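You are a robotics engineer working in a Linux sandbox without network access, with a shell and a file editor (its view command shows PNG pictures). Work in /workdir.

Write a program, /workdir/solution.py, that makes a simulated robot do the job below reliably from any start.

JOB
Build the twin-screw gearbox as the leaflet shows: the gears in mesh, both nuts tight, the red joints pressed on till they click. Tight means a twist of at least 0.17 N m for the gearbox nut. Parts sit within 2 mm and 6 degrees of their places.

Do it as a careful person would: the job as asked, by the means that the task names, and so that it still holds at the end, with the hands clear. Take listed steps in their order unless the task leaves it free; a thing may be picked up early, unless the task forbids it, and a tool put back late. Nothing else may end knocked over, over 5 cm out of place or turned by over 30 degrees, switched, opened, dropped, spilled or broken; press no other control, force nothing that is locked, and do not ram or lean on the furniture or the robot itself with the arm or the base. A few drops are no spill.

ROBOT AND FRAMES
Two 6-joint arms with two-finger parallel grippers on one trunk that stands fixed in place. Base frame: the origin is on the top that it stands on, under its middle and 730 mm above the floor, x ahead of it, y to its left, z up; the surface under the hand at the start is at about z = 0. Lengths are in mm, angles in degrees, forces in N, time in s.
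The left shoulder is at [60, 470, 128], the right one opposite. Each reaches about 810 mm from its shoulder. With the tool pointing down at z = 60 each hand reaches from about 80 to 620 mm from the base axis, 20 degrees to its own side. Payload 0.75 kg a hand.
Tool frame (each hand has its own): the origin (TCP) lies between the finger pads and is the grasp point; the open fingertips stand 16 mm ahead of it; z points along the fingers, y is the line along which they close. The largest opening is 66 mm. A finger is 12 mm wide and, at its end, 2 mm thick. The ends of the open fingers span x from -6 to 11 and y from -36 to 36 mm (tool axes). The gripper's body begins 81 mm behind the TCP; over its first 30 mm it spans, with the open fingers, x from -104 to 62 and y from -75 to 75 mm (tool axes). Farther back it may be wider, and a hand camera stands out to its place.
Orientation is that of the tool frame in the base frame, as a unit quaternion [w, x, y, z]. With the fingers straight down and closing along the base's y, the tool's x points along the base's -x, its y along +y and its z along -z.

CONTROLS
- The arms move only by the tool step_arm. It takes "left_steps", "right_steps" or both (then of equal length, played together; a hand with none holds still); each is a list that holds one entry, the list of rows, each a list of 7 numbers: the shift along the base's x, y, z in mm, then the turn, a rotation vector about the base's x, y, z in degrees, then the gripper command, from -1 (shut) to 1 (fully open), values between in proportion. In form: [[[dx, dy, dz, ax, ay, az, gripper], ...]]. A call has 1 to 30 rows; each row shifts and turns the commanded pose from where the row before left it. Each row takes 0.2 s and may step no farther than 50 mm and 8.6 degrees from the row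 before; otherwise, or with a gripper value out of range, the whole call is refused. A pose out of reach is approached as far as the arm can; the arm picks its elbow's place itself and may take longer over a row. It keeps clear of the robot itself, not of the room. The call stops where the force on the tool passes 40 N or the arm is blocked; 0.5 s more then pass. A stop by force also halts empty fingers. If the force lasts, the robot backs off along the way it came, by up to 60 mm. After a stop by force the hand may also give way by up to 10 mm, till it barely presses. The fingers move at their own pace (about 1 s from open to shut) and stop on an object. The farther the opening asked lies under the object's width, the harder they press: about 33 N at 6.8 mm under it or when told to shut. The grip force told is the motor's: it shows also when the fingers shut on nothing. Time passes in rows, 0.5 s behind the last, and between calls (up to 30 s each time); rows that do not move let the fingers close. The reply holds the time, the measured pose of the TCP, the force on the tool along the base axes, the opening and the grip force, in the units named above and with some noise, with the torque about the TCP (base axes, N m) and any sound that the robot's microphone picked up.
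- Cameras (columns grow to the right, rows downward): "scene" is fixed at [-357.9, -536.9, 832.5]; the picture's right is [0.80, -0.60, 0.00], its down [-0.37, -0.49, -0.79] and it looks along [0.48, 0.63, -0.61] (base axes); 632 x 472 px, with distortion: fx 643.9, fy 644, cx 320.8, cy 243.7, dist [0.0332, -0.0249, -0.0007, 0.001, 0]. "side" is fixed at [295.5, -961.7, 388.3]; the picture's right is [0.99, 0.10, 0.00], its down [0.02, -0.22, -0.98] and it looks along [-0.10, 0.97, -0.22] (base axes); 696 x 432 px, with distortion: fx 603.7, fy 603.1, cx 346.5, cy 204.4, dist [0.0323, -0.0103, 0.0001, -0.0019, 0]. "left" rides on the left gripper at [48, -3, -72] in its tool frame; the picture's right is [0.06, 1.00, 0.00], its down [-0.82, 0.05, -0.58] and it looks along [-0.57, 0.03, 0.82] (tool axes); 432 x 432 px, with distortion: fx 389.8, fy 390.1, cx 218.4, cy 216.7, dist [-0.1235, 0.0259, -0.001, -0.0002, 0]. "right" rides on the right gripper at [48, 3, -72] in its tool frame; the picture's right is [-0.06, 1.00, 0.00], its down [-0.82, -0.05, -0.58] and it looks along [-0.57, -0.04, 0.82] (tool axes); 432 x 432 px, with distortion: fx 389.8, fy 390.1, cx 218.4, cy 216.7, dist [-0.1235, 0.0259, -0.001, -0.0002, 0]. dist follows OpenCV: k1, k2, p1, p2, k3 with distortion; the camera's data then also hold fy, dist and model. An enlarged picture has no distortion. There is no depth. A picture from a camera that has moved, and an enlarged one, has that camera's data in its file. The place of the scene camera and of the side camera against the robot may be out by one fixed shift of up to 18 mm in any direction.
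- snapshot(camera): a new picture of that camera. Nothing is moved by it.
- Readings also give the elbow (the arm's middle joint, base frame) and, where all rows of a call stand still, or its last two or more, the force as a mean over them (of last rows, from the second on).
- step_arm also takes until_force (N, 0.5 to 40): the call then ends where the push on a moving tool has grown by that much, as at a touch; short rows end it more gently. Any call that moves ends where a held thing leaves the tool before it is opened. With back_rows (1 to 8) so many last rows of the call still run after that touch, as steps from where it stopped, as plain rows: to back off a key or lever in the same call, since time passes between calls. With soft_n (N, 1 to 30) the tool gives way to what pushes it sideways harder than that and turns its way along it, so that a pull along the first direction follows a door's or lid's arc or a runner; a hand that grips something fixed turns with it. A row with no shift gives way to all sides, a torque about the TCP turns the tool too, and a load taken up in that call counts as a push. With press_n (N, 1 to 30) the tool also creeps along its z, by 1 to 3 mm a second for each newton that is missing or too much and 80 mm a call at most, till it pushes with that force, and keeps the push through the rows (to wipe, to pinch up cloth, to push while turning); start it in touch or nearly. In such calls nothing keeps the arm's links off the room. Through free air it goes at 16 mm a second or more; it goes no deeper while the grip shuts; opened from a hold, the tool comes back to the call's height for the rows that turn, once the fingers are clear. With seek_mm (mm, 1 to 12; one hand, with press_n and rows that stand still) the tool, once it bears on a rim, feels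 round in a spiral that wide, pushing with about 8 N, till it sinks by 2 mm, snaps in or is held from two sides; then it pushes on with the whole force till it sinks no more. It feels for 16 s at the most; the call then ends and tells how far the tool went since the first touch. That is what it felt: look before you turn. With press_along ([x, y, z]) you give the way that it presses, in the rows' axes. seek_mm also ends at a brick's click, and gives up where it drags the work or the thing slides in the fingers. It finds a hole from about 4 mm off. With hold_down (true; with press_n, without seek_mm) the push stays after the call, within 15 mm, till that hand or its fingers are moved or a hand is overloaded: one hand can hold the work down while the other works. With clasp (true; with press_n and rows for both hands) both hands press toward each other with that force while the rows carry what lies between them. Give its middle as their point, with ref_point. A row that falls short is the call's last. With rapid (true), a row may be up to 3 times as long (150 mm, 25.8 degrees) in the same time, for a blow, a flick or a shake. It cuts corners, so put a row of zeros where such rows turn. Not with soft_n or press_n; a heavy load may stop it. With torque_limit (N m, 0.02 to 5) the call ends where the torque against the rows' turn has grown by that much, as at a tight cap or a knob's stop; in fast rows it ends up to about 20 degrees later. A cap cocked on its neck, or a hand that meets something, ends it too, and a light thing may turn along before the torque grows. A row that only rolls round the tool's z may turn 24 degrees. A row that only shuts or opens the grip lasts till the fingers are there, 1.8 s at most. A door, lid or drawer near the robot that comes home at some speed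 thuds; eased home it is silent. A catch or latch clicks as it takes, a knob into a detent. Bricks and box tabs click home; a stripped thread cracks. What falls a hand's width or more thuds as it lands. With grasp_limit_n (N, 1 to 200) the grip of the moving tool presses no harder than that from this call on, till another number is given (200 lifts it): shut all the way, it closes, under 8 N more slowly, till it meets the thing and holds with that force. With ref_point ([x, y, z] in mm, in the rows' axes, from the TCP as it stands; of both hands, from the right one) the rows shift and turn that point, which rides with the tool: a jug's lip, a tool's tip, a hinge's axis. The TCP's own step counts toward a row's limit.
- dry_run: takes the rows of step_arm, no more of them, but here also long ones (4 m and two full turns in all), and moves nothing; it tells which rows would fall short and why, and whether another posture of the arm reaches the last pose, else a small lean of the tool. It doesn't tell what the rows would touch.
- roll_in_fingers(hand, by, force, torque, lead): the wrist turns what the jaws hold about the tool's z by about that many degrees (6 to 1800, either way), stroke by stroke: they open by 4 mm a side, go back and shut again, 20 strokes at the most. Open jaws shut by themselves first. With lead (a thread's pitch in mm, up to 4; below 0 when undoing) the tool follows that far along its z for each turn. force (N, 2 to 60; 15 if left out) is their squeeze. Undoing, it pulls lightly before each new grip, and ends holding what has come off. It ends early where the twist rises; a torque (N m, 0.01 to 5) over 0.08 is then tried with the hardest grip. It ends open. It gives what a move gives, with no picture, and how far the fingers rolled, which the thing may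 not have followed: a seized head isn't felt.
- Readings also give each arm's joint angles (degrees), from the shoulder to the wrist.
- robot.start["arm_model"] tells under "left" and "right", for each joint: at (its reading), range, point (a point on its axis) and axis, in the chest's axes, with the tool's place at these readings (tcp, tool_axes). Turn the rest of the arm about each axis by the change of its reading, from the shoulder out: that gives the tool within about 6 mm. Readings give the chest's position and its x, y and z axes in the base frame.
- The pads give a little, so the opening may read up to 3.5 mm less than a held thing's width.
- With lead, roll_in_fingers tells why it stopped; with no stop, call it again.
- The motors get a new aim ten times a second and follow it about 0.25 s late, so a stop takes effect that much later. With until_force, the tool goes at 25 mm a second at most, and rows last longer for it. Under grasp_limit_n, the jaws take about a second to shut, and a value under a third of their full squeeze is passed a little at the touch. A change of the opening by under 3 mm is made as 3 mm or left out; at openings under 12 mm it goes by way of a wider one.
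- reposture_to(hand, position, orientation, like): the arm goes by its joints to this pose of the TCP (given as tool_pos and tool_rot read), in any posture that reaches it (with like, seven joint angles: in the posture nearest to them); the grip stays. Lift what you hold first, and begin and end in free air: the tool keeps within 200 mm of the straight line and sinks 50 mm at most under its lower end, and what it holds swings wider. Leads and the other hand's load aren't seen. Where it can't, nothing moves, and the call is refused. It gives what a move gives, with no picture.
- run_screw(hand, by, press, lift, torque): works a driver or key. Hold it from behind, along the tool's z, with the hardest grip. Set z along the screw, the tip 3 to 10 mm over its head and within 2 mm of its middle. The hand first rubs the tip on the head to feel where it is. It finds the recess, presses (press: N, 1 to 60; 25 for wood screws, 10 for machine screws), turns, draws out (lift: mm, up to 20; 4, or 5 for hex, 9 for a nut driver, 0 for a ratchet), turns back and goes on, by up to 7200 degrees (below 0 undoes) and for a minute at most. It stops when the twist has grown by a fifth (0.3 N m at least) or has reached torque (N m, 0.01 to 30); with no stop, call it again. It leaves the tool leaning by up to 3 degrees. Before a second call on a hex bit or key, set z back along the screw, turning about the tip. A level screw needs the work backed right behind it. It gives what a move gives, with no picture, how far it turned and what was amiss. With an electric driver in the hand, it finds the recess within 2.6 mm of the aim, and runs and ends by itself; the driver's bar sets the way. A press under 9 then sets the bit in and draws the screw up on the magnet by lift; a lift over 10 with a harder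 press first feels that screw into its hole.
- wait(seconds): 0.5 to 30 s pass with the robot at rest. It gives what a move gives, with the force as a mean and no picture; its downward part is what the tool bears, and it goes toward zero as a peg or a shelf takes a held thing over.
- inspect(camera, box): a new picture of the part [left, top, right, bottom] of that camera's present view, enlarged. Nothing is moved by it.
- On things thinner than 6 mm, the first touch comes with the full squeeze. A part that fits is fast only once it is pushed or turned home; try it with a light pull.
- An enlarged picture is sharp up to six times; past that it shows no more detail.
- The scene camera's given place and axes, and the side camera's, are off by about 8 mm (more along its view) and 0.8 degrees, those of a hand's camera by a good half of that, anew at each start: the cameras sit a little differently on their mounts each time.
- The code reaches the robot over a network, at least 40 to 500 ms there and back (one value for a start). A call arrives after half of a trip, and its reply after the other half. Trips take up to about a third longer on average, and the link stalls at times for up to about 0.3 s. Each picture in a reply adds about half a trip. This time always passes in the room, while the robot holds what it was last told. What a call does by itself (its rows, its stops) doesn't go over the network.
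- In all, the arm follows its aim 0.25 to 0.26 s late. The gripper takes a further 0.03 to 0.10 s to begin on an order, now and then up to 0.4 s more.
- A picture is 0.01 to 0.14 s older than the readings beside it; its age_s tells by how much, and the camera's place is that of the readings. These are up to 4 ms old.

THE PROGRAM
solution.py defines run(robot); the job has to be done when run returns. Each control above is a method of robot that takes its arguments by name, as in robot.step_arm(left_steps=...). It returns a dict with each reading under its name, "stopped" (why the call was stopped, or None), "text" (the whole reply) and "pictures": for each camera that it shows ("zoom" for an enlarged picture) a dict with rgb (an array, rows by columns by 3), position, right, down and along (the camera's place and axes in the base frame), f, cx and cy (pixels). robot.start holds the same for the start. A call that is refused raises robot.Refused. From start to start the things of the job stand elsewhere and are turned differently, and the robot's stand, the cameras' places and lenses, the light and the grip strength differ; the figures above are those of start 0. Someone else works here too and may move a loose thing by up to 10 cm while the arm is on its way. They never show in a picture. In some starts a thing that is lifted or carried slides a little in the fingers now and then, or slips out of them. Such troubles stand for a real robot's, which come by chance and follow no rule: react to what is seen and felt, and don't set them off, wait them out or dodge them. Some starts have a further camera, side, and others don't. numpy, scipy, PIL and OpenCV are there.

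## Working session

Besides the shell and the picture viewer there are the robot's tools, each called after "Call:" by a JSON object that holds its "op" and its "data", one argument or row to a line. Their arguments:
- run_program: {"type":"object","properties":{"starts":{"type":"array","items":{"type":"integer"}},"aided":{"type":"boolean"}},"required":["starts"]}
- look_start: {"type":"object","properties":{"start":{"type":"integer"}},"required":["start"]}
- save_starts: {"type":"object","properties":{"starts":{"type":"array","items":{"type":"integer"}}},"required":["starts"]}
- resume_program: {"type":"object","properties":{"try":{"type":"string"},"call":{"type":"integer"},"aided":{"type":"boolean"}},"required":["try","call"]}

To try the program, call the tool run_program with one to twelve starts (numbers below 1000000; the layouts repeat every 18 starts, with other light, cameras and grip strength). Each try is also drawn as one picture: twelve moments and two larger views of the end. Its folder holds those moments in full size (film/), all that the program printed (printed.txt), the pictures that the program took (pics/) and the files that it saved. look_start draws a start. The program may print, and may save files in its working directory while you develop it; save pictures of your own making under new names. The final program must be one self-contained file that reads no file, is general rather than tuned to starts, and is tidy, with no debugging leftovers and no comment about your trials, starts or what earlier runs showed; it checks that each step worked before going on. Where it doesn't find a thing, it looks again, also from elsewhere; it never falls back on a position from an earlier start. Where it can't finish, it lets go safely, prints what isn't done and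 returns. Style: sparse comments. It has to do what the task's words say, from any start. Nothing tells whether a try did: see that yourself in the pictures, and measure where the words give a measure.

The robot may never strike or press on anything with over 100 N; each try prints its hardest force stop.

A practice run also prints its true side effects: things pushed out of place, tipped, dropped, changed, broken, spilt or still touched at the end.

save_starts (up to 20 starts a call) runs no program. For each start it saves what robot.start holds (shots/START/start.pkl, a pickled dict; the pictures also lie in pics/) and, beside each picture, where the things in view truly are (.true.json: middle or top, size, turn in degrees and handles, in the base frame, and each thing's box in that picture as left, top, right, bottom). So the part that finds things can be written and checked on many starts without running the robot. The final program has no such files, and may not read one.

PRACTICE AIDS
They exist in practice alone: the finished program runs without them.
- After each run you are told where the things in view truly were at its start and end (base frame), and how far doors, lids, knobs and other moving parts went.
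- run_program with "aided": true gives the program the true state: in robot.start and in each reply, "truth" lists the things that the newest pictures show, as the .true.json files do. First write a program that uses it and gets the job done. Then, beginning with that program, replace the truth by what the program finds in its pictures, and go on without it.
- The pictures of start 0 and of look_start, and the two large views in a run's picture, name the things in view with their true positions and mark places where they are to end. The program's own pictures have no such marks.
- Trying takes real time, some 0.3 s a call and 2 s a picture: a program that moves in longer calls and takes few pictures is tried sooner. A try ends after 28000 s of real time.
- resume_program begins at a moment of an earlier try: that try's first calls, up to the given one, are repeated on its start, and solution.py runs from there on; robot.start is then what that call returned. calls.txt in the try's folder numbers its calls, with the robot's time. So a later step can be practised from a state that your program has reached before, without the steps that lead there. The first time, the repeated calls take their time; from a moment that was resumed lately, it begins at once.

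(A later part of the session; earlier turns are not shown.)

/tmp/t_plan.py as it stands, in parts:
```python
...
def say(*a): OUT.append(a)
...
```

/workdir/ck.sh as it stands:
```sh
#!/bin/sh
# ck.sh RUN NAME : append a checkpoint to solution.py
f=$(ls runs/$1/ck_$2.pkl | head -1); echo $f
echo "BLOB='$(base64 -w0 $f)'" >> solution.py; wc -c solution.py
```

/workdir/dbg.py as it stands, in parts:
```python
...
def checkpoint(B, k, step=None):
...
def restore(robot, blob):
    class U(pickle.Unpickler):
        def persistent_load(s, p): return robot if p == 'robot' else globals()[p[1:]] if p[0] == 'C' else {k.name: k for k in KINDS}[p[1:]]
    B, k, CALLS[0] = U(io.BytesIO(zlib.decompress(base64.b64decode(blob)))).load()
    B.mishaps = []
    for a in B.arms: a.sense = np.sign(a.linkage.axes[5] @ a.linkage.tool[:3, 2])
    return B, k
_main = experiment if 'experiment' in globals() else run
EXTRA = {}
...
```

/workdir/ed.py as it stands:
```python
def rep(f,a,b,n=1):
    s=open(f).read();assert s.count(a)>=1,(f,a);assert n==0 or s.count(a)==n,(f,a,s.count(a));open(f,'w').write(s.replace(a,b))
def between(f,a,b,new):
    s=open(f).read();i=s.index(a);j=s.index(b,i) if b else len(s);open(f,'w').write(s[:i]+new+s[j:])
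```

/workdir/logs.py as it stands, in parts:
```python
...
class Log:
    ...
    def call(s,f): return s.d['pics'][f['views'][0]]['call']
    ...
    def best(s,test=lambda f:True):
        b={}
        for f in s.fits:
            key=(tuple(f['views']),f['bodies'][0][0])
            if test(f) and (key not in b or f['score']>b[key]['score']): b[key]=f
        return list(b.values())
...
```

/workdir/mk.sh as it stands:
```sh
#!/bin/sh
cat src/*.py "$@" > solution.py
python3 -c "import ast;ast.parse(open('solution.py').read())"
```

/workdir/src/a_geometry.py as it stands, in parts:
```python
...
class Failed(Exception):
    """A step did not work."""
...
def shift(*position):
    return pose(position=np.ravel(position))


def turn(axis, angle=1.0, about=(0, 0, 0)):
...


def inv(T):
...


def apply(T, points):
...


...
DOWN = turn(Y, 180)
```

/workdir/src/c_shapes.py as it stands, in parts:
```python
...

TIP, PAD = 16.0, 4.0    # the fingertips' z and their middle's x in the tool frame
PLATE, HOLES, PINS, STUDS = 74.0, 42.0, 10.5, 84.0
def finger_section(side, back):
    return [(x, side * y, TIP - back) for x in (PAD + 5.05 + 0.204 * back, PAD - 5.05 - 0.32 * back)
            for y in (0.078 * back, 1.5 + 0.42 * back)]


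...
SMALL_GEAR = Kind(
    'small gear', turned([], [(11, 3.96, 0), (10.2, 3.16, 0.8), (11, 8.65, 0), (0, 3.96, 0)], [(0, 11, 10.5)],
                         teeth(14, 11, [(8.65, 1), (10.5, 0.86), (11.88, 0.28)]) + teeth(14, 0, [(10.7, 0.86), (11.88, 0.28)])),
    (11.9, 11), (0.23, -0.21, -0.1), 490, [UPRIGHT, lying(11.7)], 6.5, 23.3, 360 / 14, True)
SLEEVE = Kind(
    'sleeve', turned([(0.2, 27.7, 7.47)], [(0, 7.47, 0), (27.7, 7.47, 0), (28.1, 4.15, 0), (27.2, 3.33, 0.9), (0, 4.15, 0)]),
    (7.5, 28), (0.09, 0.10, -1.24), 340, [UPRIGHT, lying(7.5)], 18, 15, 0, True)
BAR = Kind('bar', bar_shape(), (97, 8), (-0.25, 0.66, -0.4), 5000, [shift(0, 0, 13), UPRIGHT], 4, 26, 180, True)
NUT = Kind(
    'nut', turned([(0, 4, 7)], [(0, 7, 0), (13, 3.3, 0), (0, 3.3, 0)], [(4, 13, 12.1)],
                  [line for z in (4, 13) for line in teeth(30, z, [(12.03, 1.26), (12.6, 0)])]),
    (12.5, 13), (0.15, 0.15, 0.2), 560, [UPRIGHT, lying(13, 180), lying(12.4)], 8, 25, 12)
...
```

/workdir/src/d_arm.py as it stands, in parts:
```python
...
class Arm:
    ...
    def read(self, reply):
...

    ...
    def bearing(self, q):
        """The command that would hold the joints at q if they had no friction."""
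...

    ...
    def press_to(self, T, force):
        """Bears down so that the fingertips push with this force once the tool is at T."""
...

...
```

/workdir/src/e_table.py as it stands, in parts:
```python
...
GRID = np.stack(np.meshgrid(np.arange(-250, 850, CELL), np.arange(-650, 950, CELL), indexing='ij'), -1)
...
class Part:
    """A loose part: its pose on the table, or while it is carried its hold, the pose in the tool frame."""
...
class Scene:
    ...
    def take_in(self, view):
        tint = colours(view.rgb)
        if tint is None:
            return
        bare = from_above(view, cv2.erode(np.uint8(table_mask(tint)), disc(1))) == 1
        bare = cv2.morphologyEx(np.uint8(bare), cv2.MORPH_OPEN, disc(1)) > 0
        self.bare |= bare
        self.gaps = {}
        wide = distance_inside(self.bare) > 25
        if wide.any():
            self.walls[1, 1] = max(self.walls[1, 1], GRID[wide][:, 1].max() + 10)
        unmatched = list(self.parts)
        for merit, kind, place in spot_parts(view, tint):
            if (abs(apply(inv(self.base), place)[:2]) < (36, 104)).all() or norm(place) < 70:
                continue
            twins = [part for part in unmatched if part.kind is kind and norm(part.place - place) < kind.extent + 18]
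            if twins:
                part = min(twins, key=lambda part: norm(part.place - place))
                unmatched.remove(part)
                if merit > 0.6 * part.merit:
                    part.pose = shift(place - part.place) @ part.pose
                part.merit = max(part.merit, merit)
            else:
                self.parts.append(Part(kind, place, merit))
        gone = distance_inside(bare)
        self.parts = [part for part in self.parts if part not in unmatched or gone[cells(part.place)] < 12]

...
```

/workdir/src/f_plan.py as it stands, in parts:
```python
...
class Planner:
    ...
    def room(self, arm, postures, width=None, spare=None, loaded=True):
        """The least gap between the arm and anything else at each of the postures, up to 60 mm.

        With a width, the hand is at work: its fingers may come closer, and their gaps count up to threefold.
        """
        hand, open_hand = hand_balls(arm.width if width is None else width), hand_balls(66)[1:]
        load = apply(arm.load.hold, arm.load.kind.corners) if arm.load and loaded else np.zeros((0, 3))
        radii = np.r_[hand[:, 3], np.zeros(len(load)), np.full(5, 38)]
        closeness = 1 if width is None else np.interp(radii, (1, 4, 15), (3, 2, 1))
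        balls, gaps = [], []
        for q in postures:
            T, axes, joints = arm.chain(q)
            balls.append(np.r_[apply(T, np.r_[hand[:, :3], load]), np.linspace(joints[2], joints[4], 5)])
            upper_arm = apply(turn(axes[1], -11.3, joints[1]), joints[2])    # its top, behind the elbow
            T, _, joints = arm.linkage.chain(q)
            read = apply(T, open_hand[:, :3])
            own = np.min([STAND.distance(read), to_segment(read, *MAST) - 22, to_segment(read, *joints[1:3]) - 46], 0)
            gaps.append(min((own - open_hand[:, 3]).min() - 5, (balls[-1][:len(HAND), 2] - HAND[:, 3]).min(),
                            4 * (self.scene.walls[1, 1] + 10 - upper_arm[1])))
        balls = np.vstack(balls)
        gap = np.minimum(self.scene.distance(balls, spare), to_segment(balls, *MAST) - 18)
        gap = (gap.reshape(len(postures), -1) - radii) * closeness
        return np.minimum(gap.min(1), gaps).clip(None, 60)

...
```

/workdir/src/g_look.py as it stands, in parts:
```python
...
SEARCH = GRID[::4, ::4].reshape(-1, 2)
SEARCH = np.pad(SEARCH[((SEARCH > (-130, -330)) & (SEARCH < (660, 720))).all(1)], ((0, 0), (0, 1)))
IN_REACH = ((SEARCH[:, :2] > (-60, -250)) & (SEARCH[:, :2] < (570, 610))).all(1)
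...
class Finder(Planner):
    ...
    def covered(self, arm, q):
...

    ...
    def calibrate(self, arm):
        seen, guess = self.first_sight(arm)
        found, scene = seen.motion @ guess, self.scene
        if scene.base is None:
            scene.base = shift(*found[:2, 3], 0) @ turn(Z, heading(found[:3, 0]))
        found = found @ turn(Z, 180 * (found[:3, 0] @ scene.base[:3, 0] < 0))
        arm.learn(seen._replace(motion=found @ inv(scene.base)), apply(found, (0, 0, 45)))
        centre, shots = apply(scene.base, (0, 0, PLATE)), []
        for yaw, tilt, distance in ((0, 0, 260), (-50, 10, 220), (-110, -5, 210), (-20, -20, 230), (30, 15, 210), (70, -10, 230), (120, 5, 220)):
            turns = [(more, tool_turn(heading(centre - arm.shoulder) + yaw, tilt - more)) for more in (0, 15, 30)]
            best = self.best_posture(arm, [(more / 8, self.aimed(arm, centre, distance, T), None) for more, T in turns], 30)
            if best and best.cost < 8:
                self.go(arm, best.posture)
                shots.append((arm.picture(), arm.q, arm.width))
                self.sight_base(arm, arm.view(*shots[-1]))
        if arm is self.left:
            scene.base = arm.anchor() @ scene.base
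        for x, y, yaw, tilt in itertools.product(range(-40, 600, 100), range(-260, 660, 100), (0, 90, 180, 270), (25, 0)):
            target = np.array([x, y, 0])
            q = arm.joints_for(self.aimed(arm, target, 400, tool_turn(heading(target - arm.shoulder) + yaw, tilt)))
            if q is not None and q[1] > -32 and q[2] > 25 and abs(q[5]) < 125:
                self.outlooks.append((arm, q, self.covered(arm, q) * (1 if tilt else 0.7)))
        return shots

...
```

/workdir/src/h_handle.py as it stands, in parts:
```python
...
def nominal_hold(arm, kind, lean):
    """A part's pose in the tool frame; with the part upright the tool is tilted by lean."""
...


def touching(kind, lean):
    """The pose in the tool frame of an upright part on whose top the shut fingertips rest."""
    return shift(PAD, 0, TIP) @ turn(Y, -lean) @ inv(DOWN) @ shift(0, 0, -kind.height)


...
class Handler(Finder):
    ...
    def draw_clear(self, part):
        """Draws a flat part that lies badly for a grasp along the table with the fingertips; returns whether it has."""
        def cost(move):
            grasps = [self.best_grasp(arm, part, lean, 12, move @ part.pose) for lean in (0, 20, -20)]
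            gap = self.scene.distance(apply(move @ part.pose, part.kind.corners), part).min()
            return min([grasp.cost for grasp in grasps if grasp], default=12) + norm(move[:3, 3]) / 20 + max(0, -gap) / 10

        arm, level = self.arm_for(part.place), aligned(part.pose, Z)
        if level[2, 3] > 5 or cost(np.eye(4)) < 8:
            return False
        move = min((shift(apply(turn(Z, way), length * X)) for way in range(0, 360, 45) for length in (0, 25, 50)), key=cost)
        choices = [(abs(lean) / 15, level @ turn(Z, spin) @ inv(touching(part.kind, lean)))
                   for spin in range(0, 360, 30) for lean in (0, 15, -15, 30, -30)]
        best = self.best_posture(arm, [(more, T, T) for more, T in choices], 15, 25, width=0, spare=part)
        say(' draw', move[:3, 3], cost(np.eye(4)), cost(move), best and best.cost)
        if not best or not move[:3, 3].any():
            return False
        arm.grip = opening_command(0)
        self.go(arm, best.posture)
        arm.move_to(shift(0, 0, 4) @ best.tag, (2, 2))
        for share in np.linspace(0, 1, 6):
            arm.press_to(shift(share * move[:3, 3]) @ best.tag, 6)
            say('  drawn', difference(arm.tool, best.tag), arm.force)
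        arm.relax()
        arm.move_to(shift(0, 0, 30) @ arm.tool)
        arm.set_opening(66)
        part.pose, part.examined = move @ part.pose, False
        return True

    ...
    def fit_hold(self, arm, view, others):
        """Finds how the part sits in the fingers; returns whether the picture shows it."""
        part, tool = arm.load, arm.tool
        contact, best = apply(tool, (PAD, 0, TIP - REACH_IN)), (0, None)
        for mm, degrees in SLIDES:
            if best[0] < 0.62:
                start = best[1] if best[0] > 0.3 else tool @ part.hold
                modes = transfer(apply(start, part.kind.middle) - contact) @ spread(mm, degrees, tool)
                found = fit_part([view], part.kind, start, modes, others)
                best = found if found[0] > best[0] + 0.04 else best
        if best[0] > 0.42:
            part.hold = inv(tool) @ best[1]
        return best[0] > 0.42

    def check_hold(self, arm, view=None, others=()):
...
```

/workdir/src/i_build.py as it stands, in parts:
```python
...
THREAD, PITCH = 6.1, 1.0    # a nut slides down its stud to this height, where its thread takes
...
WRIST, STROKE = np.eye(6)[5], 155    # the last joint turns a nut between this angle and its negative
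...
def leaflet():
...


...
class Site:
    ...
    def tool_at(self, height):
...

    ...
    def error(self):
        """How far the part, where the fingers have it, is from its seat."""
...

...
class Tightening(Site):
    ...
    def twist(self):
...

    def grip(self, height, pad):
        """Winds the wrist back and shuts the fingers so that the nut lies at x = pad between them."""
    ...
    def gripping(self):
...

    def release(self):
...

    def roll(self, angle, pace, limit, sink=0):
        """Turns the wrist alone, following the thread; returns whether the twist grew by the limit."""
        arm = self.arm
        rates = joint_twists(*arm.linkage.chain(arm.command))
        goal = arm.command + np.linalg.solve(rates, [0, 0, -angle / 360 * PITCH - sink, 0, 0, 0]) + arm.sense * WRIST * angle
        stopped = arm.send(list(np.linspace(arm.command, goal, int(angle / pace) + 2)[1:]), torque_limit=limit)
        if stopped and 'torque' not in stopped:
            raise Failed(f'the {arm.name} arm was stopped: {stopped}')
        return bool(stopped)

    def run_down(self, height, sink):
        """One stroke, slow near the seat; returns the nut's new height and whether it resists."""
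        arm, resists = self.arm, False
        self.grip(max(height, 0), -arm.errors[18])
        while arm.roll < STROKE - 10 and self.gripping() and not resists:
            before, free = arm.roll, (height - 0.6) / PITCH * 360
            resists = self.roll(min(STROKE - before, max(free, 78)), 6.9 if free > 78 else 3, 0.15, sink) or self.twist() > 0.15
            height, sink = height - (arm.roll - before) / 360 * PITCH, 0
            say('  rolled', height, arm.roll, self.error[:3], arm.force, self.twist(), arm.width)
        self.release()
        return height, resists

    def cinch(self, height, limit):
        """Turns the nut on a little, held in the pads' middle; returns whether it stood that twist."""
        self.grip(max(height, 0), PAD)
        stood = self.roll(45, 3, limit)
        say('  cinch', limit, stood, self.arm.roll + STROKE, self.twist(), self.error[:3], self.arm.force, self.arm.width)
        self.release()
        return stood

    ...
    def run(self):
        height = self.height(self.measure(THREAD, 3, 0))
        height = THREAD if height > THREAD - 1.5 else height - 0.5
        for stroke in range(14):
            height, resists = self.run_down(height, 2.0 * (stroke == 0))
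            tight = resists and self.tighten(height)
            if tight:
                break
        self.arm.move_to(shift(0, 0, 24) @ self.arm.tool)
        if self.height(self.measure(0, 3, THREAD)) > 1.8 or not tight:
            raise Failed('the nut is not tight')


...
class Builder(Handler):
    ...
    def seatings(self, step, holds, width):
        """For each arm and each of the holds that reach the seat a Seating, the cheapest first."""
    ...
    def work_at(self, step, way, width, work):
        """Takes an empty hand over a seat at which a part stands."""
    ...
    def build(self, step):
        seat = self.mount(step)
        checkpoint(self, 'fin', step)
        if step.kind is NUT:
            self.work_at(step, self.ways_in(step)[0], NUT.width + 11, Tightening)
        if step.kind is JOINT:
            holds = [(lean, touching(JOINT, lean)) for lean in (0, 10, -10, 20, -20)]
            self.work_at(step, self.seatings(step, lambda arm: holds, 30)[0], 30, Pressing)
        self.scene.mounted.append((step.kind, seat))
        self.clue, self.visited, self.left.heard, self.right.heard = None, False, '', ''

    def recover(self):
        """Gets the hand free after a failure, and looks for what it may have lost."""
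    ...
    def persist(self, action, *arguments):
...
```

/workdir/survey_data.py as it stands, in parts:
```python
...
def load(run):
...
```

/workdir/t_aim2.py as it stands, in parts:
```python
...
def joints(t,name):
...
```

```bash
cd /workdir && cp -r src old/src_025 && python3 - <<'E'
from ed import *
rep('src/h_handle.py','''    return shift(PAD, 0, TIP) @ turn(Y, -lean) @ inv(DOWN) @ shift(0, 0, -kind.height)''','''    return shift(PAD - HALF_TIP * np.sign(lean), 0, TIP) @ turn(Y, -lean) @ inv(DOWN) @ shift(0, 0, -kind.height)''')
rep('src/c_shapes.py','''TIP, PAD = 16.0, 4.0    # the fingertips' z and their middle's x in the tool frame''','''TIP, PAD, HALF_TIP = 16.0, 4.0, 5.05    # the fingertips' z, their middle's x and half their width in the tool frame''')
rep('src/c_shapes.py','''(PAD + 5.05 + 0.204 * back, PAD - 5.05 - 0.32 * back)''','''(PAD + HALF_TIP + 0.204 * back, PAD - HALF_TIP - 0.32 * back)''')
rep('src/h_handle.py','''        if level[2, 3] > 5 or cost(np.eye(4)) < 8:''','''        if cost(np.eye(4)) < 8:''')
rep('src/h_handle.py','''Draws a flat part that lies badly for a grasp along the table with the fingertips;''','''Draws a flat part that lies badly for a grasp aside with the fingertips;''')
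rep('src/i_build.py','''            self.work_at(step, self.seatings(step, lambda arm: holds, 30)[0], 30, Pressing)''','''            way = min(self.seatings(step, lambda arm: holds, 30), key=lambda way: way.cost + abs(way.lean) / 2)
            self.work_at(step, way, 30, Pressing)''')
rep('src/i_build.py','''    def roll(self, angle, pace, limit, sink=0):''','''    def roll(self, angle, pace, limit):''')
rep('src/i_build.py','''-angle / 360 * PITCH - sink, 0''','''-angle / 360 * PITCH, 0''')
between('src/i_build.py','''    def run_down(self, height, sink):''','''    def cinch(''','''    def run_down(self, height):
        """One stroke, slow near the seat; returns the nut's new height and whether it resists."""
        arm, resists = self.arm, False
        self.grip(max(height, 0), -arm.errors[18])
        if height >= THREAD:
            arm.press_to(self.tool_at(height - 1), 6)
            say('  preload', self.error, arm.force)
        highest = max(self.error[2], THREAD) + 3
        while arm.roll < STROKE - 10 and self.gripping() and not resists:
            before, free = arm.roll, (height - 0.6) / PITCH * 360
            resists = self.roll(min(STROKE - before, max(free, 78)), 6.9 if free > 78 else 3, 0.15) or self.twist() > 0.15
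            height -= (arm.roll - before) / 360 * PITCH
            say('  rolled', height, arm.roll, self.error[:3], arm.force, self.twist(), arm.width)
        if self.error[2] > highest:
            arm.load = Part(NUT, np.zeros(3), 1)
            arm.load.hold = self.hold
            raise Failed('the thread does not take the nut')
        self.release()
        return height, resists

''')
rep('src/i_build.py','''        for stroke in range(14):
            height, resists = self.run_down(height, 2.0 * (stroke == 0))''','''        for _ in range(14):
            height, resists = self.run_down(height)''')
rep('src/f_plan.py','''            upper_arm = apply(turn(axes[1], -11.3, joints[1]), joints[2])    # its top, behind the elbow
''','''            behind_elbow = apply(turn(axes[1], -8, joints[1]), joints[2])[1] + 55 * abs(axes[1, 1])
''')
rep('src/f_plan.py','''4 * (self.scene.walls[1, 1] + 10 - upper_arm[1])''','''4 * (self.scene.walls[1, 1] + 6 - behind_elbow)''')
rep('src/e_table.py','''GRID[wide][:, 1].max() + 10)''','''(GRID[wide] @ (-0.03, 1)).max() + 17)''')
rep('src/g_look.py','''(SEARCH > (-130, -330))''','''(SEARCH > (-130, -570))''')
rep('src/g_look.py','''range(-260, 660, 100)''','''range(-460, 660, 100)''')
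E
cat ed.py t_plan.py; sed -n 116,126p runs/025_start6/say.txt | cut -c1-200; grep -B6 -A3 "meets something" runs/025_start14/say.txt | cut -c1-200
```

```text
def rep(f,a,b,n=1):
    s=open(f).read();assert s.count(a)>=1,(f,a);assert n==0 or s.count(a)==n,(f,a,s.count(a));open(f,'w').write(s.replace(a,b))
def between(f,a,b,new):
    s=open(f).read();i=s.index(a);j=s.index(b,i) if b else len(s);open(f,'w').write(s[:i]+new+s[j:])
from dev import *
import time
import dev
def say(*a): OUT.append(a)
dev.say=say
KN={'bronze bush':BUSH,'large gear':LARGE_GEAR,'small gear':SMALL_GEAR,'spacer sleeve':SLEEVE,'bearing bar':BAR,'gearbox nut':NUT,'drive joint':JOINT}
def truth(s):
    th={}
    for f in glob.glob(f'shots/{s}/pics/*.true.json'):
        for t in json.load(open(f))['things']: th[(t['name'],tuple(t['centre']))]=t
    return list(th.values())
def world(s):
    class R: pass
    r=R();r.start=pickle.load(open(f'shots/{s}/start.pkl','rb'));B=Builder(r);th=truth(s);sc=B.scene
    sc.base=shift(*BASES[s],0);sc.bare[:]=((GRID>(-100,-600))&(GRID<(620,640))).all(2)
    if s==16: sc.walls[1,1]=700
    for t in th:
        if t['name'] in KN:
            k=KN[t['name']];p=Part(k,np.array([*t['centre'][:2],0]),1);p.pose=shift(*t['centre'][:2],0)@turn(Z,t['yaw'])@k.rests[1 if k is LARGE_GEAR and t['tilt']>20 else 0];sc.parts.append(p)
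            sc.bare&=~footprint(apply(p.pose,k.corners),8)
    sc.bare&=~footprint(apply(sc.base,box_corners((-40,-108,0),(40,108,0))),10)
    return B
if __name__=='__main__':
  BASES=pickle.load(open('bases.pkl','rb'))
  for s in map(int,sys.argv[1:]):
    B=world(s);line=[];t0=time.time()
    for step in leaflet():
        OUT=[]
        try:
            st=B.ways_in(step);taker=st[0].arm;near=taker.shoulder*(1,.55,0)+200*X
            part=min([p for p in B.scene.parts if p.kind is step.kind],key=lambda p:norm(p.place-near));txt=''
            for moves in range(4):
                g,d=B.plan(part,st,6+10*moves+6*(step.kind is JOINT));txt+='%s%+.0f(%.0f)'%(g.arm.name[0].upper(),OUT[-1][-2],OUT[-1][5])
                if d: break
                part.pose=B.best_rest(g.arm,taker,part,g.hold).tag;B.scene.gaps={};txt+='>'
        except Failed as e: txt='FAIL '+str(e)
        except ValueError: line.append('none');continue
        B.scene.take_away(part);B.scene.mounted.append((step.kind,step.seat));line.append(step.kind.name[:2]+':'+txt.replace('L+0','').replace('L-0',''))
    print(s,BASES[s],'%.0fs'%(time.time()-t0),' '.join(line),flush=True)
[199]   teeth small gear 0.53 [ 0.07 -0.27  0.12  0.   -0.   -0.15]
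[200]   line [ 0.2  -0.22  2.61  0.11  0.2  -0.06]
[201]   gate 17 [-0.11  0.31 12.54 -0.38 -0.1  -0.03] [  7.5 -10.5   0.4]
[202]   gate 10.5 [ 0.39 -0.46  8.84 -0.56 -0.42 -0.01] [ 1.1 -2.7  2.9]
[203]   more 10.5 [ 0.16 -0.03  7.54 -0.47 -0.34 -0.01] [ 1.7 -3.4  1.7]
[204]   seat [-0.02 -0.26  2.14 -0.63 -0.34  0.17] [ 0.6 -0.3  3. ] 22.1
[205]   seat 4 [ 0.15 -0.23  1.24 -0.55 -0.26  0.17] [-0.5  1.5  1.4] 22.1
[207] FAILED the small gear does not show in the fingers
[209]  insert 2.82 [ 55.36  27.88  68.9   -2.03  84.56 115.05]
[213]   hold [-0.14 -0.06 -0.06  0.29 -1.48  0.09]
[213]   base 0.53 713 [ 0.09 -0.11  0.73 -0.06  0.08 -0.04]
[381]   rolled 0.08 154.95 [ 1.08  0.9  -1.21] [-0.7  0.3  2.7] 0.04 22.9
[388]   grip [-0.21 -0.69  0.21 -0.32  0.04 -0.11] 23.1 33.0
[389]    ! step_arm stopped in row 11 (right hand): the torque grew by the amount asked; the commanded pose is now the measured one {}
[389]   rolled 0.01 -128.46 [-0.31  0.03  0.19] [0.7 3.8 2.2] -0.13 23.1
[395]   grip [-0.12 -0.68 -0.06  0.02  0.15  0.04] 23.4 33.0
[396]   cinch 0.27 False 42.65 0.13 [-5.35  0.47  0.31] [ 3.5 10.2  0. ] 22.9
[403] FAILED the right arm was stopped: it meets something
[408]   base 0.65 875 [-0.3   0.16  1.06 -0.09 -0.19 -0.17]
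[408]   measured 6.1 0.87 [ 0.18  0.04 -0.16 -0.1   0.46  2.21]
[411]   base 0.66 875 [-0.17  0.36  1.05 -0.12 -0.21 -0.12]
```

```bash
cd /workdir && python3 logs.py 025_start6 199 216 4 0.8; (python3 t_plan.py 0 1 2 3 4 5 6 7 8 > /tmp/plan_a.txt 2>&1 &) ; python3 t_plan.py 9 10 11 12 13 14 15 16 17 > /tmp/plan_b.txt 2>&1; sleep 20; cat /tmp/plan_a.txt /tmp/plan_b.txt
```

```text
0 (290, 110) 20s bu:(0) bu:L-10(7) la:(0) la:L-20(5) sm:L-10(3) sm:(0) sl:(0) sl:(0) ba:(1) nu:(0) nu:(0) bu:L-30(14)>(0) bu:R+0(8)>(0) jo:L+45(17) jo:R+45(14)
1 (290, 110) 17s bu:(0) bu:(0) la:(0) la:(0) sm:L-20(5) sm:(1) sl:L-10(3) sl:(0) ba:(1) nu:(0) nu:R+0(8)>(0) bu:L+10(6) bu:R+0(8)>(0) jo:L-45(15) jo:R-45(14)
2 (240, 110) 24s bu:L-10(7) bu:L-10(7) la:(3) la:(0) sm:(2) sm:(0) sl:(0) sl:(0) ba:(1) nu:(0) nu:(0) bu:R+10(7) bu:L+10(9) jo:L+90(22)>L+45(12) jo:L+90(24)>L+45(12)
3 (240, 60) 23s bu:(0) bu:(0) la:(0) la:L-10(3) sm:(2) sm:(0) sl:L-10(3) sl:L+10(3) ba:(1) nu:(0) nu:R+0(12)>(0) bu:R+0(1) bu:R+0(13)>(0) jo:L-45(22) jo:R-45(24)
4 (340, 60) 36s bu:(0) bu:(0) la:(0) la:(0) sm:(1) sm:L+10(3) sl:L-10(4) sl:(0) ba:(1) nu:R+0(1) nu:(1) bu:R+10(7) bu:R+0(9)>(0) jo:L+90(23)>L-45(13) jo:R+45(17)
5 (340, 60) 18s bu:(0) bu:(0) la:L-20(5) la:(0) sm:(1) sm:(1) sl:L-10(4) sl:(0) ba:(1) nu:R+0(1) nu:R+0(8)>(0) bu:(9) bu:R+0(7)>(0) jo:L-45(13) jo:L-45(12)
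6 (340, 60) 20s bu:(0) bu:(0) la:(3) la:(0) sm:(2) sm:(0) sl:L-10(4) sl:(0) ba:L+10(4) nu:R+0(1) nu:(0) bu:R+10(7) bu:R+0(7)>(0) jo:L-45(22) jo:R+90(24)>L-45(13)
7 (340, 60) 24s bu:(0) bu:(0) la:(0) la:(0) sm:(2) sm:(0) sl:L-10(4) sl:(0) ba:L+10(4) nu:L+15(12)>R+0(1) nu:(0) bu:(0) bu:R+0(8)>(0) jo:L-90(22)>L+45(12) jo:R+90(24)>L-45(13)
8 (240, 110) 17s bu:(0) bu:(0) la:L+10(6) la:(0) sm:(2) sm:(0) sl:(0) sl:(0) ba:L-10(4) nu:(0) nu:(1) bu:R+10(7) bu:(0) jo:L-90(24)>L-45(12) jo:R+45(14)
9 (340, 60) 21s bu:(0) bu:(0) la:(0) la:(0) sm:L-10(3) sm:(0) sl:L-10(4) sl:(0) ba:(3) nu:R+0(1) nu:L+15(11)>(0) bu:(0) bu:R+0(7)>(0) jo:L+75(26)>L-45(13) jo:L-45(12)
10 (340, 60) 18s bu:(0) bu:(0) la:(5) la:(0) sm:(1) sm:(0) sl:L-10(4) sl:(0) ba:(1) nu:R+0(1) nu:(0) bu:(3) bu:R+0(8)>(0) jo:L+45(18) jo:L-45(19)
11 (340, 60) 26s bu:(0) bu:(0) la:(0) la:(0) sm:(1) sm:(0) sl:L-10(4) sl:(0) ba:(1) nu:R+0(1) nu:(0) bu:(0) bu:R+0(8)>(0) jo:L+90(28)>L+45(12) jo:L-75(34)>L+45(12)
12 (340, 60) 25s bu:(0) bu:(0) la:(0) la:R+0(7)>(0) sm:(1) sm:(0) sl:R+10(4) sl:(0) ba:(1) nu:R+0(1) nu:R+0(8)>(0) bu:(0) bu:L+15(11)>(0) jo:L-90(22)>L+45(12) jo:R-90(23)>L-45(12)
13 (340, 110) 17s bu:(0) bu:(0) la:(0) la:(0) sm:L-10(4) sm:(0) sl:(0) sl:(0) ba:(1) nu:(0) nu:R+0(8)>(0) bu:(0) bu:R+0(7)>(0) jo:L+90(24)>L+45(12) jo:L-45(13)
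14 (340, 60) 22s bu:(1) bu:(0) la:(0) la:(0) sm:(1) sm:(0) sl:L-10(4) sl:(0) ba:R+20(7) nu:R+0(8) nu:L+15(9)>(0) bu:(0) bu:R+0(7)>(0) jo:L+105(25)>L+45(12) jo:L-45(12)
15 (340, 60) 20s bu:(0) bu:(0) la:L-20(5) la:(1) sm:(1) sm:(0) sl:L-10(4) sl:(0) ba:(1) nu:R+0(1) nu:R+15(11)>(0) bu:(0) bu:(5) jo:R+45(20) jo:L+45(18)
16 (340, 260) 22s bu:(0) bu:(0) la:(0) la:(0) sm:(0) sm:(0) sl:(0) sl:(0) ba:L-10(3) nu:(0) nu:(0) bu:(0) bu:(0) jo:L-105(24)>L+45(14) jo:L-45(20)
17 (340, 60) 18s bu:(0) bu:(0) la:(0) la:(0) sm:(1) sm:(0) sl:R+10(4) sl:(0) ba:(1) nu:R+0(1) nu:L+15(10)>(0) bu:(0) bu:R+15(12)>(0) jo:R+45(16) jo:R-45(13)
```

View /tmp/m.png

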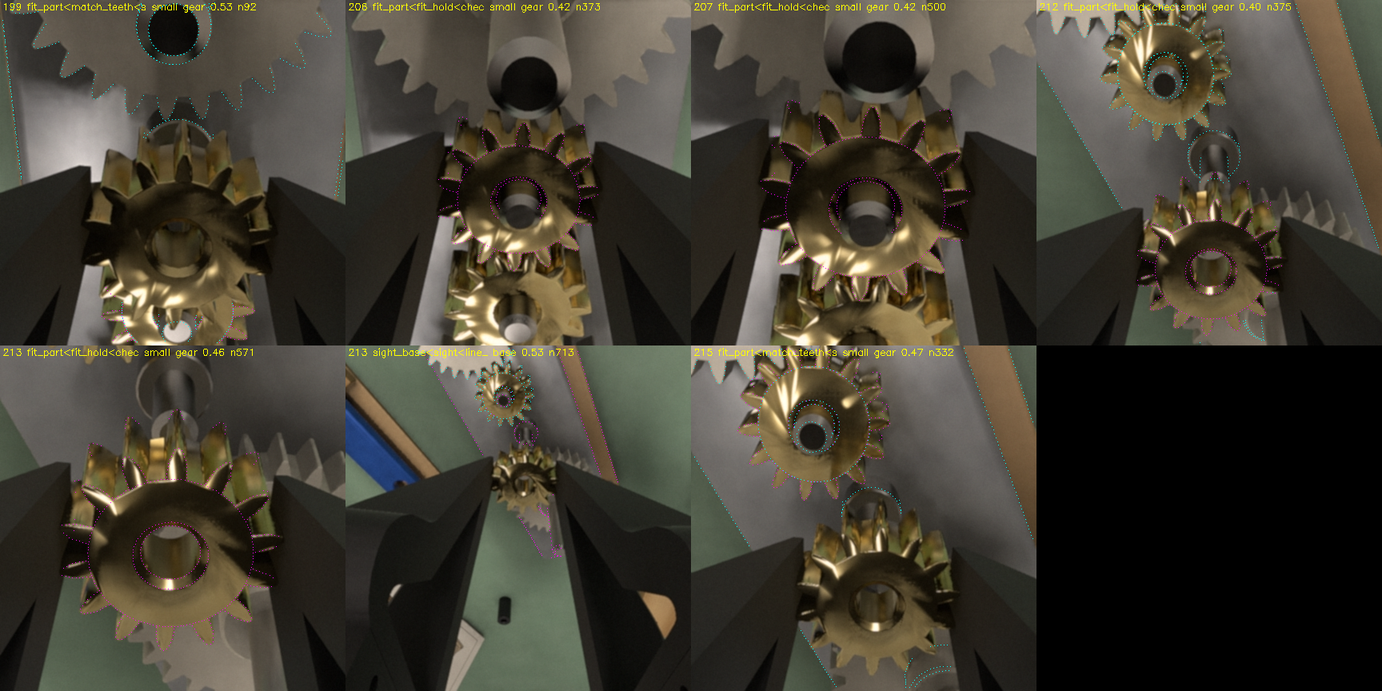

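```bash
cd /workdir && cat > /tmp/t_s.py <<'E'
import sys; sys.path.insert(0,'/workdir')
from logs import *
import collections
S=collections.defaultdict(list)
for d in sorted(glob.glob('/workdir/runs/02[3-9]_*')):
    run=d.split('/')[-1]
    try: L=Log(run)
    except Exception as e: continue
    for f in L.best():
        w=f['who'].split('<');w=w[1]+'<'+w[2] if w[0]=='fit_part' else w[0]+'<'+w[1]
        S[(f['bodies'][0][0],w)].append((f['score']*(f['count']>40),run[-7:],L.call(f)))
for k in sorted(S):
    v=sorted(S[k]);s=np.array([x[0] for x in v])
    print(k,len(v),'p5/25/50',np.percentile(s,[5,25,50]).round(2),'low',' '.join('%.2f'%x[0] for x in v[:9]))
E
python3 /tmp/t_s.py; cat src/b_vision.py | sed -n 150,239p
```

```text
            return np.c_[p, (2 + 2 * sigma) * np.c_[n[:, 0] ** 2 - n[:, 1] ** 2, 2 * n[:, 0] * n[:, 1]]]
        if len(self.points) < 10:
            return np.zeros(len(pixels)), np.zeros(len(pixels))
        if sigma not in self.trees:
            self.trees[sigma] = cKDTree(key(self.points, self.normals))
        distance, near = self.trees[sigma].query(key(pixels, normals), 4, distance_upper_bound=3 * sigma + 2)
        near = near % len(self.points)
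        offset = ((self.points[near] - pixels[:, None]) * normals[:, None]).sum(2)
        weight = self.weights[near] * np.exp(-0.5 * ((offset / sigma) ** 2 + (distance / (1.5 * sigma + 1.5)) ** 2))
        return (weight * offset).sum(1) / (weight.sum(1) + 1e-9), weight.max(1)

    def edge_maps(self, cell):
        """One blurred map of the edges for each of eight directions."""
        if cell not in self.maps:
            maps = np.zeros((8, *(self.size[::-1] / cell + 2).astype(int)), np.float32)
            u, v = np.rint(self.points / cell).astype(int).T
            turned = np.floor(np.arctan2(self.normals[:, 1], self.normals[:, 0]) / np.pi * 8).astype(int)
            for side in (0, 1):
                np.maximum.at(maps, ((turned + side) % 8, v, u), self.weights)
            maps = np.array([cv2.GaussianBlur(cv2.dilate(m, np.ones((2, 2))), (0, 0), 1.2) for m in maps])
            self.maps[cell] = maps - maps.mean(0)
        return self.maps[cell]

    def best_shifts(self, pixels, normals, covariance, blur, count):
        """The shifts in the picture at which most model points come to lie on like-turned edges."""
        cell = blur / 1.5
        reach = np.minimum(3.2 * np.sqrt(np.diag(covariance)) / cell + 1, 90).astype(int)
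        maps = np.pad(self.edge_maps(cell), ((0, 0), (2 * reach[1],) * 2, (2 * reach[0],) * 2))
        score = np.zeros(2 * reach[::-1] + 1, np.float32)
        turned = np.rint(np.arctan2(normals[:, 1], normals[:, 0]) / np.pi * 8).astype(int) % 8
        for (u, v), k in zip(np.rint(pixels / cell + 0.5).astype(int) + reach, turned):
            patch = maps[k, max(v, 0):v + score.shape[0], max(u, 0):u + score.shape[1]]
            if patch.shape == score.shape:
                score += patch
        shifts = (np.mgrid[:score.shape[0], :score.shape[1]][::-1].transpose(1, 2, 0) - reach) * cell
        score *= np.exp(-0.02 * (shifts @ np.linalg.inv(covariance) * shifts).sum(2))
        peaks = score >= cv2.dilate(score, np.ones((5, 5)))
        return shifts[peaks][np.argsort(-score[peaks])[:count]]


def fit(views, bodies, modes, others=(), about=None, tries=8):
    """The rigid motion, within the spread `modes`, that lays the bodies' edges on those in the pictures."""
    about = bodies[0].pose[:3, 3] if about is None else about
    random, k = np.random.default_rng(0), modes.shape[1]

    def carry(M, points, tangents):
        return apply(M, points), tangents @ M[:3, :3].T

    def outlines(a, border=3):
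        M = motion(modes @ a, about)
        return [carry(inv(M), *v.outline([Body(s, M @ T) for s, T in bodies], others, border)) for v in views]

    def descend(a, samples, sigmas):
        for sigma in sigmas:
            M, centre = motion(modes @ a, about), about + (modes @ a)[:3]
            H, g, support = np.zeros((6, 6)), np.zeros(6), []
            for view, sample in zip(views, samples):
                pixels, normals, rate = view.linearise(*carry(M, *sample), centre)
                offset, weight = view.match(pixels, normals, sigma)
                J = np.einsum('ni,nij->nj', normals, rate)
                H += (J.T * weight) @ J / (4 * sigma ** 2)
                g += (J.T * weight) @ offset / (4 * sigma ** 2)
                support.append(weight)
            step = np.linalg.solve(modes.T @ H @ modes + np.eye(k), modes.T @ g - a)
            a = a + step * (1.4 if sigma > 1 else 1)
        return a, np.concatenate(support), H

    samples = outlines(np.zeros(k), -60)
    lead, sample = max(zip(views, samples), key=lambda pair: len(pair[1][0]))
    if len(sample[0]) < 8:
        return Fit(np.eye(4), 0.0, 0, np.zeros((6, 6)))
    rate = lead.linearise(*sample, about)[2]
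    mean = rate.mean(0) @ modes
    covariance = mean @ mean.T + np.eye(2)
    gain = mean.T @ np.linalg.inv(covariance)
    free = np.eye(k) - gain @ mean
    _, warps, ways = np.linalg.svd(((rate @ modes - mean) @ free).reshape(-1, k) / np.sqrt(len(rate)), full_matrices=False)
    blur = float(np.clip(np.round(norm(warps) * 0.4), 2, 5))
    starts = [np.zeros(k)]
    for n, share in enumerate([0, *np.linspace(-2.8, 2.8, tries if warps[0] > 1 else 0)]):
        a = free @ ways.T @ np.r_[share, random.normal(size=k - 1) * 0.7 * (n > 0)]
        shifted, normals, _ = lead.linearise(*carry(motion(modes @ a, about), *sample), about)
        starts += [a + gain @ offset for offset in lead.best_shifts(shifted, normals, covariance, blur, 1 if n else 3)]
    schedule = [blur] * 3 + [s for s in (4.0, 3.0, 3.0, 2.0, 2.0) if s < blur] + [1.4, 1.4, 1.0, 1.0]
    a = max((descend(a, samples, schedule) for a in starts), key=lambda f: f[1].sum() - f[0] @ f[0])[0]
    for sigmas in ([1.4, 1.0, 1.0], [0.7] * 3):
        a, support, H = descend(a, outlines(a), sigmas)
    return Fit(motion(modes @ a, about), float(support.mean()) if len(support) else 0.0, len(support), H)

Traceback (most recent call last):
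  File "/tmp/t_s.py", line 10, in <module>
    w=f['who'].split('<');w=w[1]+'<'+w[2] if w[0]=='fit_part' else w[0]+'<'+w[1]
                                     ~^^^
IndexError: list index out of range
```

```bash
cd /workdir && sed -i "s/w=f\['who'\].split('<');/w=f['who'].split('<')+['',''];/" /tmp/t_s.py && python3 /tmp/t_s.py
```

```text
('bar', 'fit_hold<check_hold') 72 p5/25/50 [0.73 0.81 0.83] low 0.71 0.71 0.72 0.73 0.74 0.79 0.79 0.79 0.80
('bar', 'measure<settled') 17 p5/25/50 [0.7  0.82 0.86] low 0.31 0.80 0.80 0.81 0.82 0.83 0.83 0.84 0.86
('bar', 'refit<examine') 34 p5/25/50 [0.74 0.88 0.91] low 0.66 0.73 0.75 0.85 0.87 0.87 0.87 0.87 0.87
('bar', 'refit<pick') 26 p5/25/50 [0.76 0.81 0.87] low 0.75 0.76 0.77 0.78 0.80 0.80 0.81 0.82 0.83
('base', 'find_base<first_sight') 36 p5/25/50 [0.72 0.76 0.79] low 0.67 0.72 0.72 0.73 0.73 0.74 0.75 0.76 0.76
('base', 'sight_base<calibrate') 213 p5/25/50 [0.6  0.66 0.7 ] low 0.55 0.56 0.56 0.57 0.58 0.59 0.59 0.59 0.59
('base', 'sight_base<glance') 886 p5/25/50 [0. 0. 0.] low 0.00 0.00 0.00 0.00 0.00 0.00 0.00 0.00 0.00
('base', 'sight_base<measure') 410 p5/25/50 [0.51 0.6  0.66] low 0.33 0.44 0.45 0.45 0.46 0.47 0.47 0.47 0.47
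('base', 'sight_base<sight') 767 p5/25/50 [0.47 0.58 0.65] low 0.00 0.00 0.00 0.00 0.00 0.00 0.00 0.00 0.00
('bush', 'fit_hold<check_hold') 272 p5/25/50 [0.6  0.66 0.72] low 0.55 0.57 0.57 0.57 0.58 0.58 0.59 0.59 0.60
('bush', 'fit_hold<put_down') 16 p5/25/50 [0.65 0.71 0.74] low 0.62 0.66 0.68 0.70 0.71 0.72 0.73 0.74 0.74
('bush', 'measure<settled') 64 p5/25/50 [0.69 0.74 0.79] low 0.66 0.66 0.67 0.69 0.70 0.71 0.71 0.72 0.72
('bush', 'refit<examine') 88 p5/25/50 [0.69 0.75 0.77] low 0.62 0.63 0.67 0.69 0.69 0.69 0.69 0.70 0.70
('bush', 'refit<pick') 88 p5/25/50 [0.24 0.74 0.78] low 0.00 0.01 0.02 0.02 0.02 0.64 0.67 0.68 0.68
('finger', 'find_mount<first_sight') 36 p5/25/50 [0.82 0.86 0.88] low 0.79 0.80 0.82 0.83 0.84 0.84 0.84 0.85 0.86
('joint', 'fit_hold<check_hold') 139 p5/25/50 [0.62 0.68 0.73] low 0.55 0.57 0.58 0.58 0.60 0.61 0.62 0.62 0.63
('joint', 'fit_hold<put_down') 11 p5/25/50 [0.53 0.57 0.62] low 0.52 0.53 0.54 0.60 0.60 0.62 0.67 0.68 0.78
('joint', 'measure<') 81 p5/25/50 [0.55 0.62 0.67] low 0.11 0.13 0.17 0.21 0.55 0.56 0.56 0.57 0.58
('joint', 'measure<settled') 43 p5/25/50 [0.55 0.63 0.69] low 0.16 0.16 0.55 0.57 0.59 0.62 0.62 0.62 0.63
('joint', 'refit<examine') 43 p5/25/50 [0.54 0.6  0.66] low 0.52 0.54 0.54 0.54 0.54 0.56 0.56 0.57 0.58
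('joint', 'refit<pick') 42 p5/25/50 [0.56 0.66 0.69] low 0.02 0.48 0.56 0.57 0.60 0.61 0.62 0.63 0.64
('large gear', 'fit_hold<check_hold') 145 p5/25/50 [0.61 0.64 0.69] low 0.57 0.58 0.60 0.61 0.61 0.61 0.61 0.61 0.61
('large gear', 'fit_hold<put_down') 1 p5/25/50 [0.71 0.71 0.71] low 0.71
('large gear', 'match_teeth<sight') 137 p5/25/50 [0.   0.52 0.61] low 0.00 0.00 0.00 0.00 0.00 0.00 0.00 0.00 0.00
('large gear', 'measure<settled') 36 p5/25/50 [0.65 0.67 0.71] low 0.64 0.64 0.65 0.65 0.66 0.66 0.66 0.67 0.67
('large gear', 'refit<examine') 38 p5/25/50 [0.62 0.66 0.7 ] low 0.26 0.61 0.62 0.62 0.63 0.64 0.64 0.65 0.65
('large gear', 'refit<pick') 37 p5/25/50 [0.64 0.7  0.75] low 0.60 0.61 0.65 0.68 0.68 0.68 0.70 0.70 0.70
('nut', 'fit_hold<check_hold') 143 p5/25/50 [0.69 0.78 0.82] low 0.62 0.63 0.63 0.65 0.65 0.66 0.66 0.69 0.70
('nut', 'fit_hold<put_down') 12 p5/25/50 [0.7  0.76 0.79] low 0.69 0.72 0.75 0.76 0.77 0.77 0.82 0.84 0.88
('nut', 'measure<') 64 p5/25/50 [0.73 0.78 0.82] low 0.66 0.69 0.69 0.73 0.73 0.73 0.74 0.74 0.74
('nut', 'measure<settled') 37 p5/25/50 [0.13 0.77 0.82] low 0.11 0.13 0.13 0.72 0.72 0.74 0.75 0.76 0.76
('nut', 'refit<examine') 57 p5/25/50 [0.14 0.84 0.88] low 0.13 0.13 0.13 0.14 0.20 0.21 0.21 0.23 0.30
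('nut', 'refit<pick') 45 p5/25/50 [0.63 0.7  0.81] low 0.50 0.61 0.61 0.67 0.68 0.69 0.69 0.70 0.70
('sleeve', 'fit_hold<check_hold') 138 p5/25/50 [0.45 0.55 0.62] low 0.39 0.41 0.42 0.43 0.43 0.44 0.45 0.45 0.45
('sleeve', 'measure<settled') 34 p5/25/50 [0.58 0.62 0.72] low 0.54 0.55 0.60 0.60 0.60 0.61 0.61 0.62 0.62
('sleeve', 'refit<examine') 35 p5/25/50 [0.69 0.72 0.75] low 0.62 0.65 0.71 0.71 0.71 0.71 0.72 0.72 0.72
('sleeve', 'refit<pick') 35 p5/25/50 [0.59 0.66 0.72] low 0.00 0.59 0.59 0.62 0.62 0.63 0.65 0.66 0.66
('small gear', 'fit_hold<check_hold') 129 p5/25/50 [0.43 0.47 0.51] low 0.40 0.40 0.42 0.42 0.42 0.42 0.43 0.43 0.44
('small gear', 'match_teeth<sight') 51 p5/25/50 [0.   0.3  0.51] low 0.00 0.00 0.00 0.00 0.00 0.00 0.00 0.00 0.00
('small gear', 'measure<settled') 34 p5/25/50 [0.5  0.52 0.54] low 0.50 0.50 0.50 0.51 0.51 0.51 0.51 0.51 0.51
('small gear', 'refit<examine') 38 p5/25/50 [0.5  0.6  0.62] low 0.34 0.34 0.53 0.54 0.54 0.57 0.58 0.59 0.59
('small gear', 'refit<pick') 34 p5/25/50 [0.57 0.61 0.65] low 0.56 0.57 0.57 0.58 0.59 0.59 0.60 0.60 0.61
```

```bash
cd /workdir && python3 - <<'E'
from ed import *
rep('src/h_handle.py','''        if best[0] > 0.42:
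            part.hold = inv(tool) @ best[1]
        return best[0] > 0.42
''','''        shown = best[0] > (0.33 if part.kind in (SMALL_GEAR, SLEEVE) else 0.42)    # these two have faint edges
        if shown:
            part.hold = inv(tool) @ best[1]
        return shown
''')
E
cat > exp9.py <<'E'


def experiment(robot):
    B,k0=restore(robot,BLOB)
    a=B.working=B.left
    a.read(robot.start); a.command=a.bearing(a.q); a.grip=-1
    B.scene.parts=[p for p in B.scene.parts if p.kind is not BAR]
    a.load=Part(BAR,np.zeros(3),1); a.load.hold=nominal_hold(a,BAR,0)
    B.recover()
    for k,step in list(enumerate(leaflet()))[int(k0):]:
        checkpoint(B,k)
        B.persist(B.build,step)
    B.persist(B.finish)
E
./mk.sh exp9.py dbg.py && ./ck.sh 025_start9 '08.0*' && sed -n '275,283p' runs/025_start9/calls.txt; python3 lint.py 2>&1 | tail -5
```

```text
runs/025_start9/ck_08.0_263.pkl
174229 solution.py
275 625.1 s step_arm
276 627.3 s step_arm
277 627.8 s inspect
278 630.8 s step_arm
279 632.8 s step_arm
280 634.5 s step_arm
281 635.9 s step_arm
282 638.3 s step_arm
283 641.3 s step_arm
unused local s in reducer_override
unused local s in persistent_load
unused globals ['finger_shape', 'os']
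unused attrs ['__getattr__', 'persistent_id', 'persistent_load', 'reducer_override']
unknown attrs ['cost', 'lean', 'posture']
```

Call:
{"op": "resume_program", "data": {
  "try": "025_start9",
  "call": 279
}}

```text
start 9: the program ran to its end; ended at 642 s after 5 calls; force stops 0; side effects: none; picture: runs/026_start9/film.png
truly, at the start (base frame, mm): bronze bush middle [466.0, 225.0, 8.0], turned -170.0 degrees; bronze bush middle [389.0, -106.0, 8.0], turned 33.0 degrees; bronze bush middle [187.0, 293.0, 8.0], turned 3.0 degrees; bronze bush middle [166.0, 95.0, 8.0], turned -20.0 degrees; large gear middle [353.0, 438.0, 32.0], turned 104.0 degrees; small gear middle [413.0, 232.0, 6.0], turned -46.0 degrees; spacer sleeve middle [222.0, 240.0, 14.0], turned 121.0 degrees; large gear middle [238.0, 160.0, 32.0], turned -108.0 degrees; small gear middle [150.0, 333.0, 6.0], turned -144.0 degrees; spacer sleeve middle [471.0, 354.0, 14.0], turned -98.0 degrees; bearing bar middle [472.0, 76.0, 17.0], turned -82.0 degrees; gearbox nut middle [424.0, -205.0, 7.0], turned -148.0 degrees; drive joint middle [404.0, 56.0, 8.0], turned 13.0 degrees; gearbox nut middle [395.0, 122.0, 7.0], turned -178.0 degrees; drive joint middle [255.0, -163.0, 8.0], turned 125.0 degrees; pump nut middle [320.0, -345.0, 96.0], turned -90.0 degrees
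truly, at the end (base frame, mm): bronze bush middle [466.0, 225.0, 8.0], turned -170.0 degrees; bronze bush middle [389.0, -106.0, 8.0], turned 33.0 degrees; bronze bush middle [340.0, 18.0, 74.0], turned -143.0 degrees; bronze bush middle [340.0, 102.0, 74.0], turned -79.0 degrees; large gear middle [341.0, 102.0, 100.0], turned -46.0 degrees; small gear middle [340.0, 71.0, 88.0], turned -37.0 degrees; spacer sleeve middle [340.0, -24.0, 88.0], turned 138.0 degrees; large gear middle [340.0, 18.0, 100.0], turned 52.0 degrees; small gear middle [340.0, 50.0, 88.0], turned 24.0 degrees; spacer sleeve middle [340.0, 144.0, 88.0], turned -83.0 degrees; bearing bar middle [399.0, 83.0, 18.0], turned -93.0 degrees; gearbox nut middle [424.0, -205.0, 7.0], turned -148.0 degrees; drive joint middle [403.0, 60.0, 7.0], turned 102.0 degrees; gearbox nut middle [392.0, 124.0, 7.0], turned -179.0 degrees; drive joint middle [255.0, -163.0, 8.0], turned 125.0 degrees; leaflet middle [642.0, 126.0, 133.0], turned -89.0 degrees
Traceback (most recent call last):
  File "solution.py", line 1277, in look_at
    self.glance(arm)
    ~~~~~~~~~~~^^^^^
  File "solution.py", line 1182, in glance
    self.unseen[self.covered(arm, arm.q)] *= 0.1
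    ~~~~~~~~~~~^^^^^^^^^^^^^^^^^^^^^^^^^^
IndexError: boolean index did not match indexed array along axis 0; size of axis is 2028 but size of corresponding boolean axis is 2496
calls 268 clock 641.4 cpu 1
```

```bash
cd /workdir && python3 - <<'E'
from ed import *
rep('dbg.py','''    B.mishaps = []
''','''    B.mishaps = []
    if len(B.unseen) != len(SEARCH):
        B.unseen = np.ones(len(SEARCH)); B.outlooks = [(a, q, B.covered(a, q) * c.max()) for a, q, c in B.outlooks]
''')
E
./mk.sh exp9.py dbg.py && ./ck.sh 025_start9 '08.0*'
```

```text
runs/025_start9/ck_08.0_263.pkl
174382 solution.py
```

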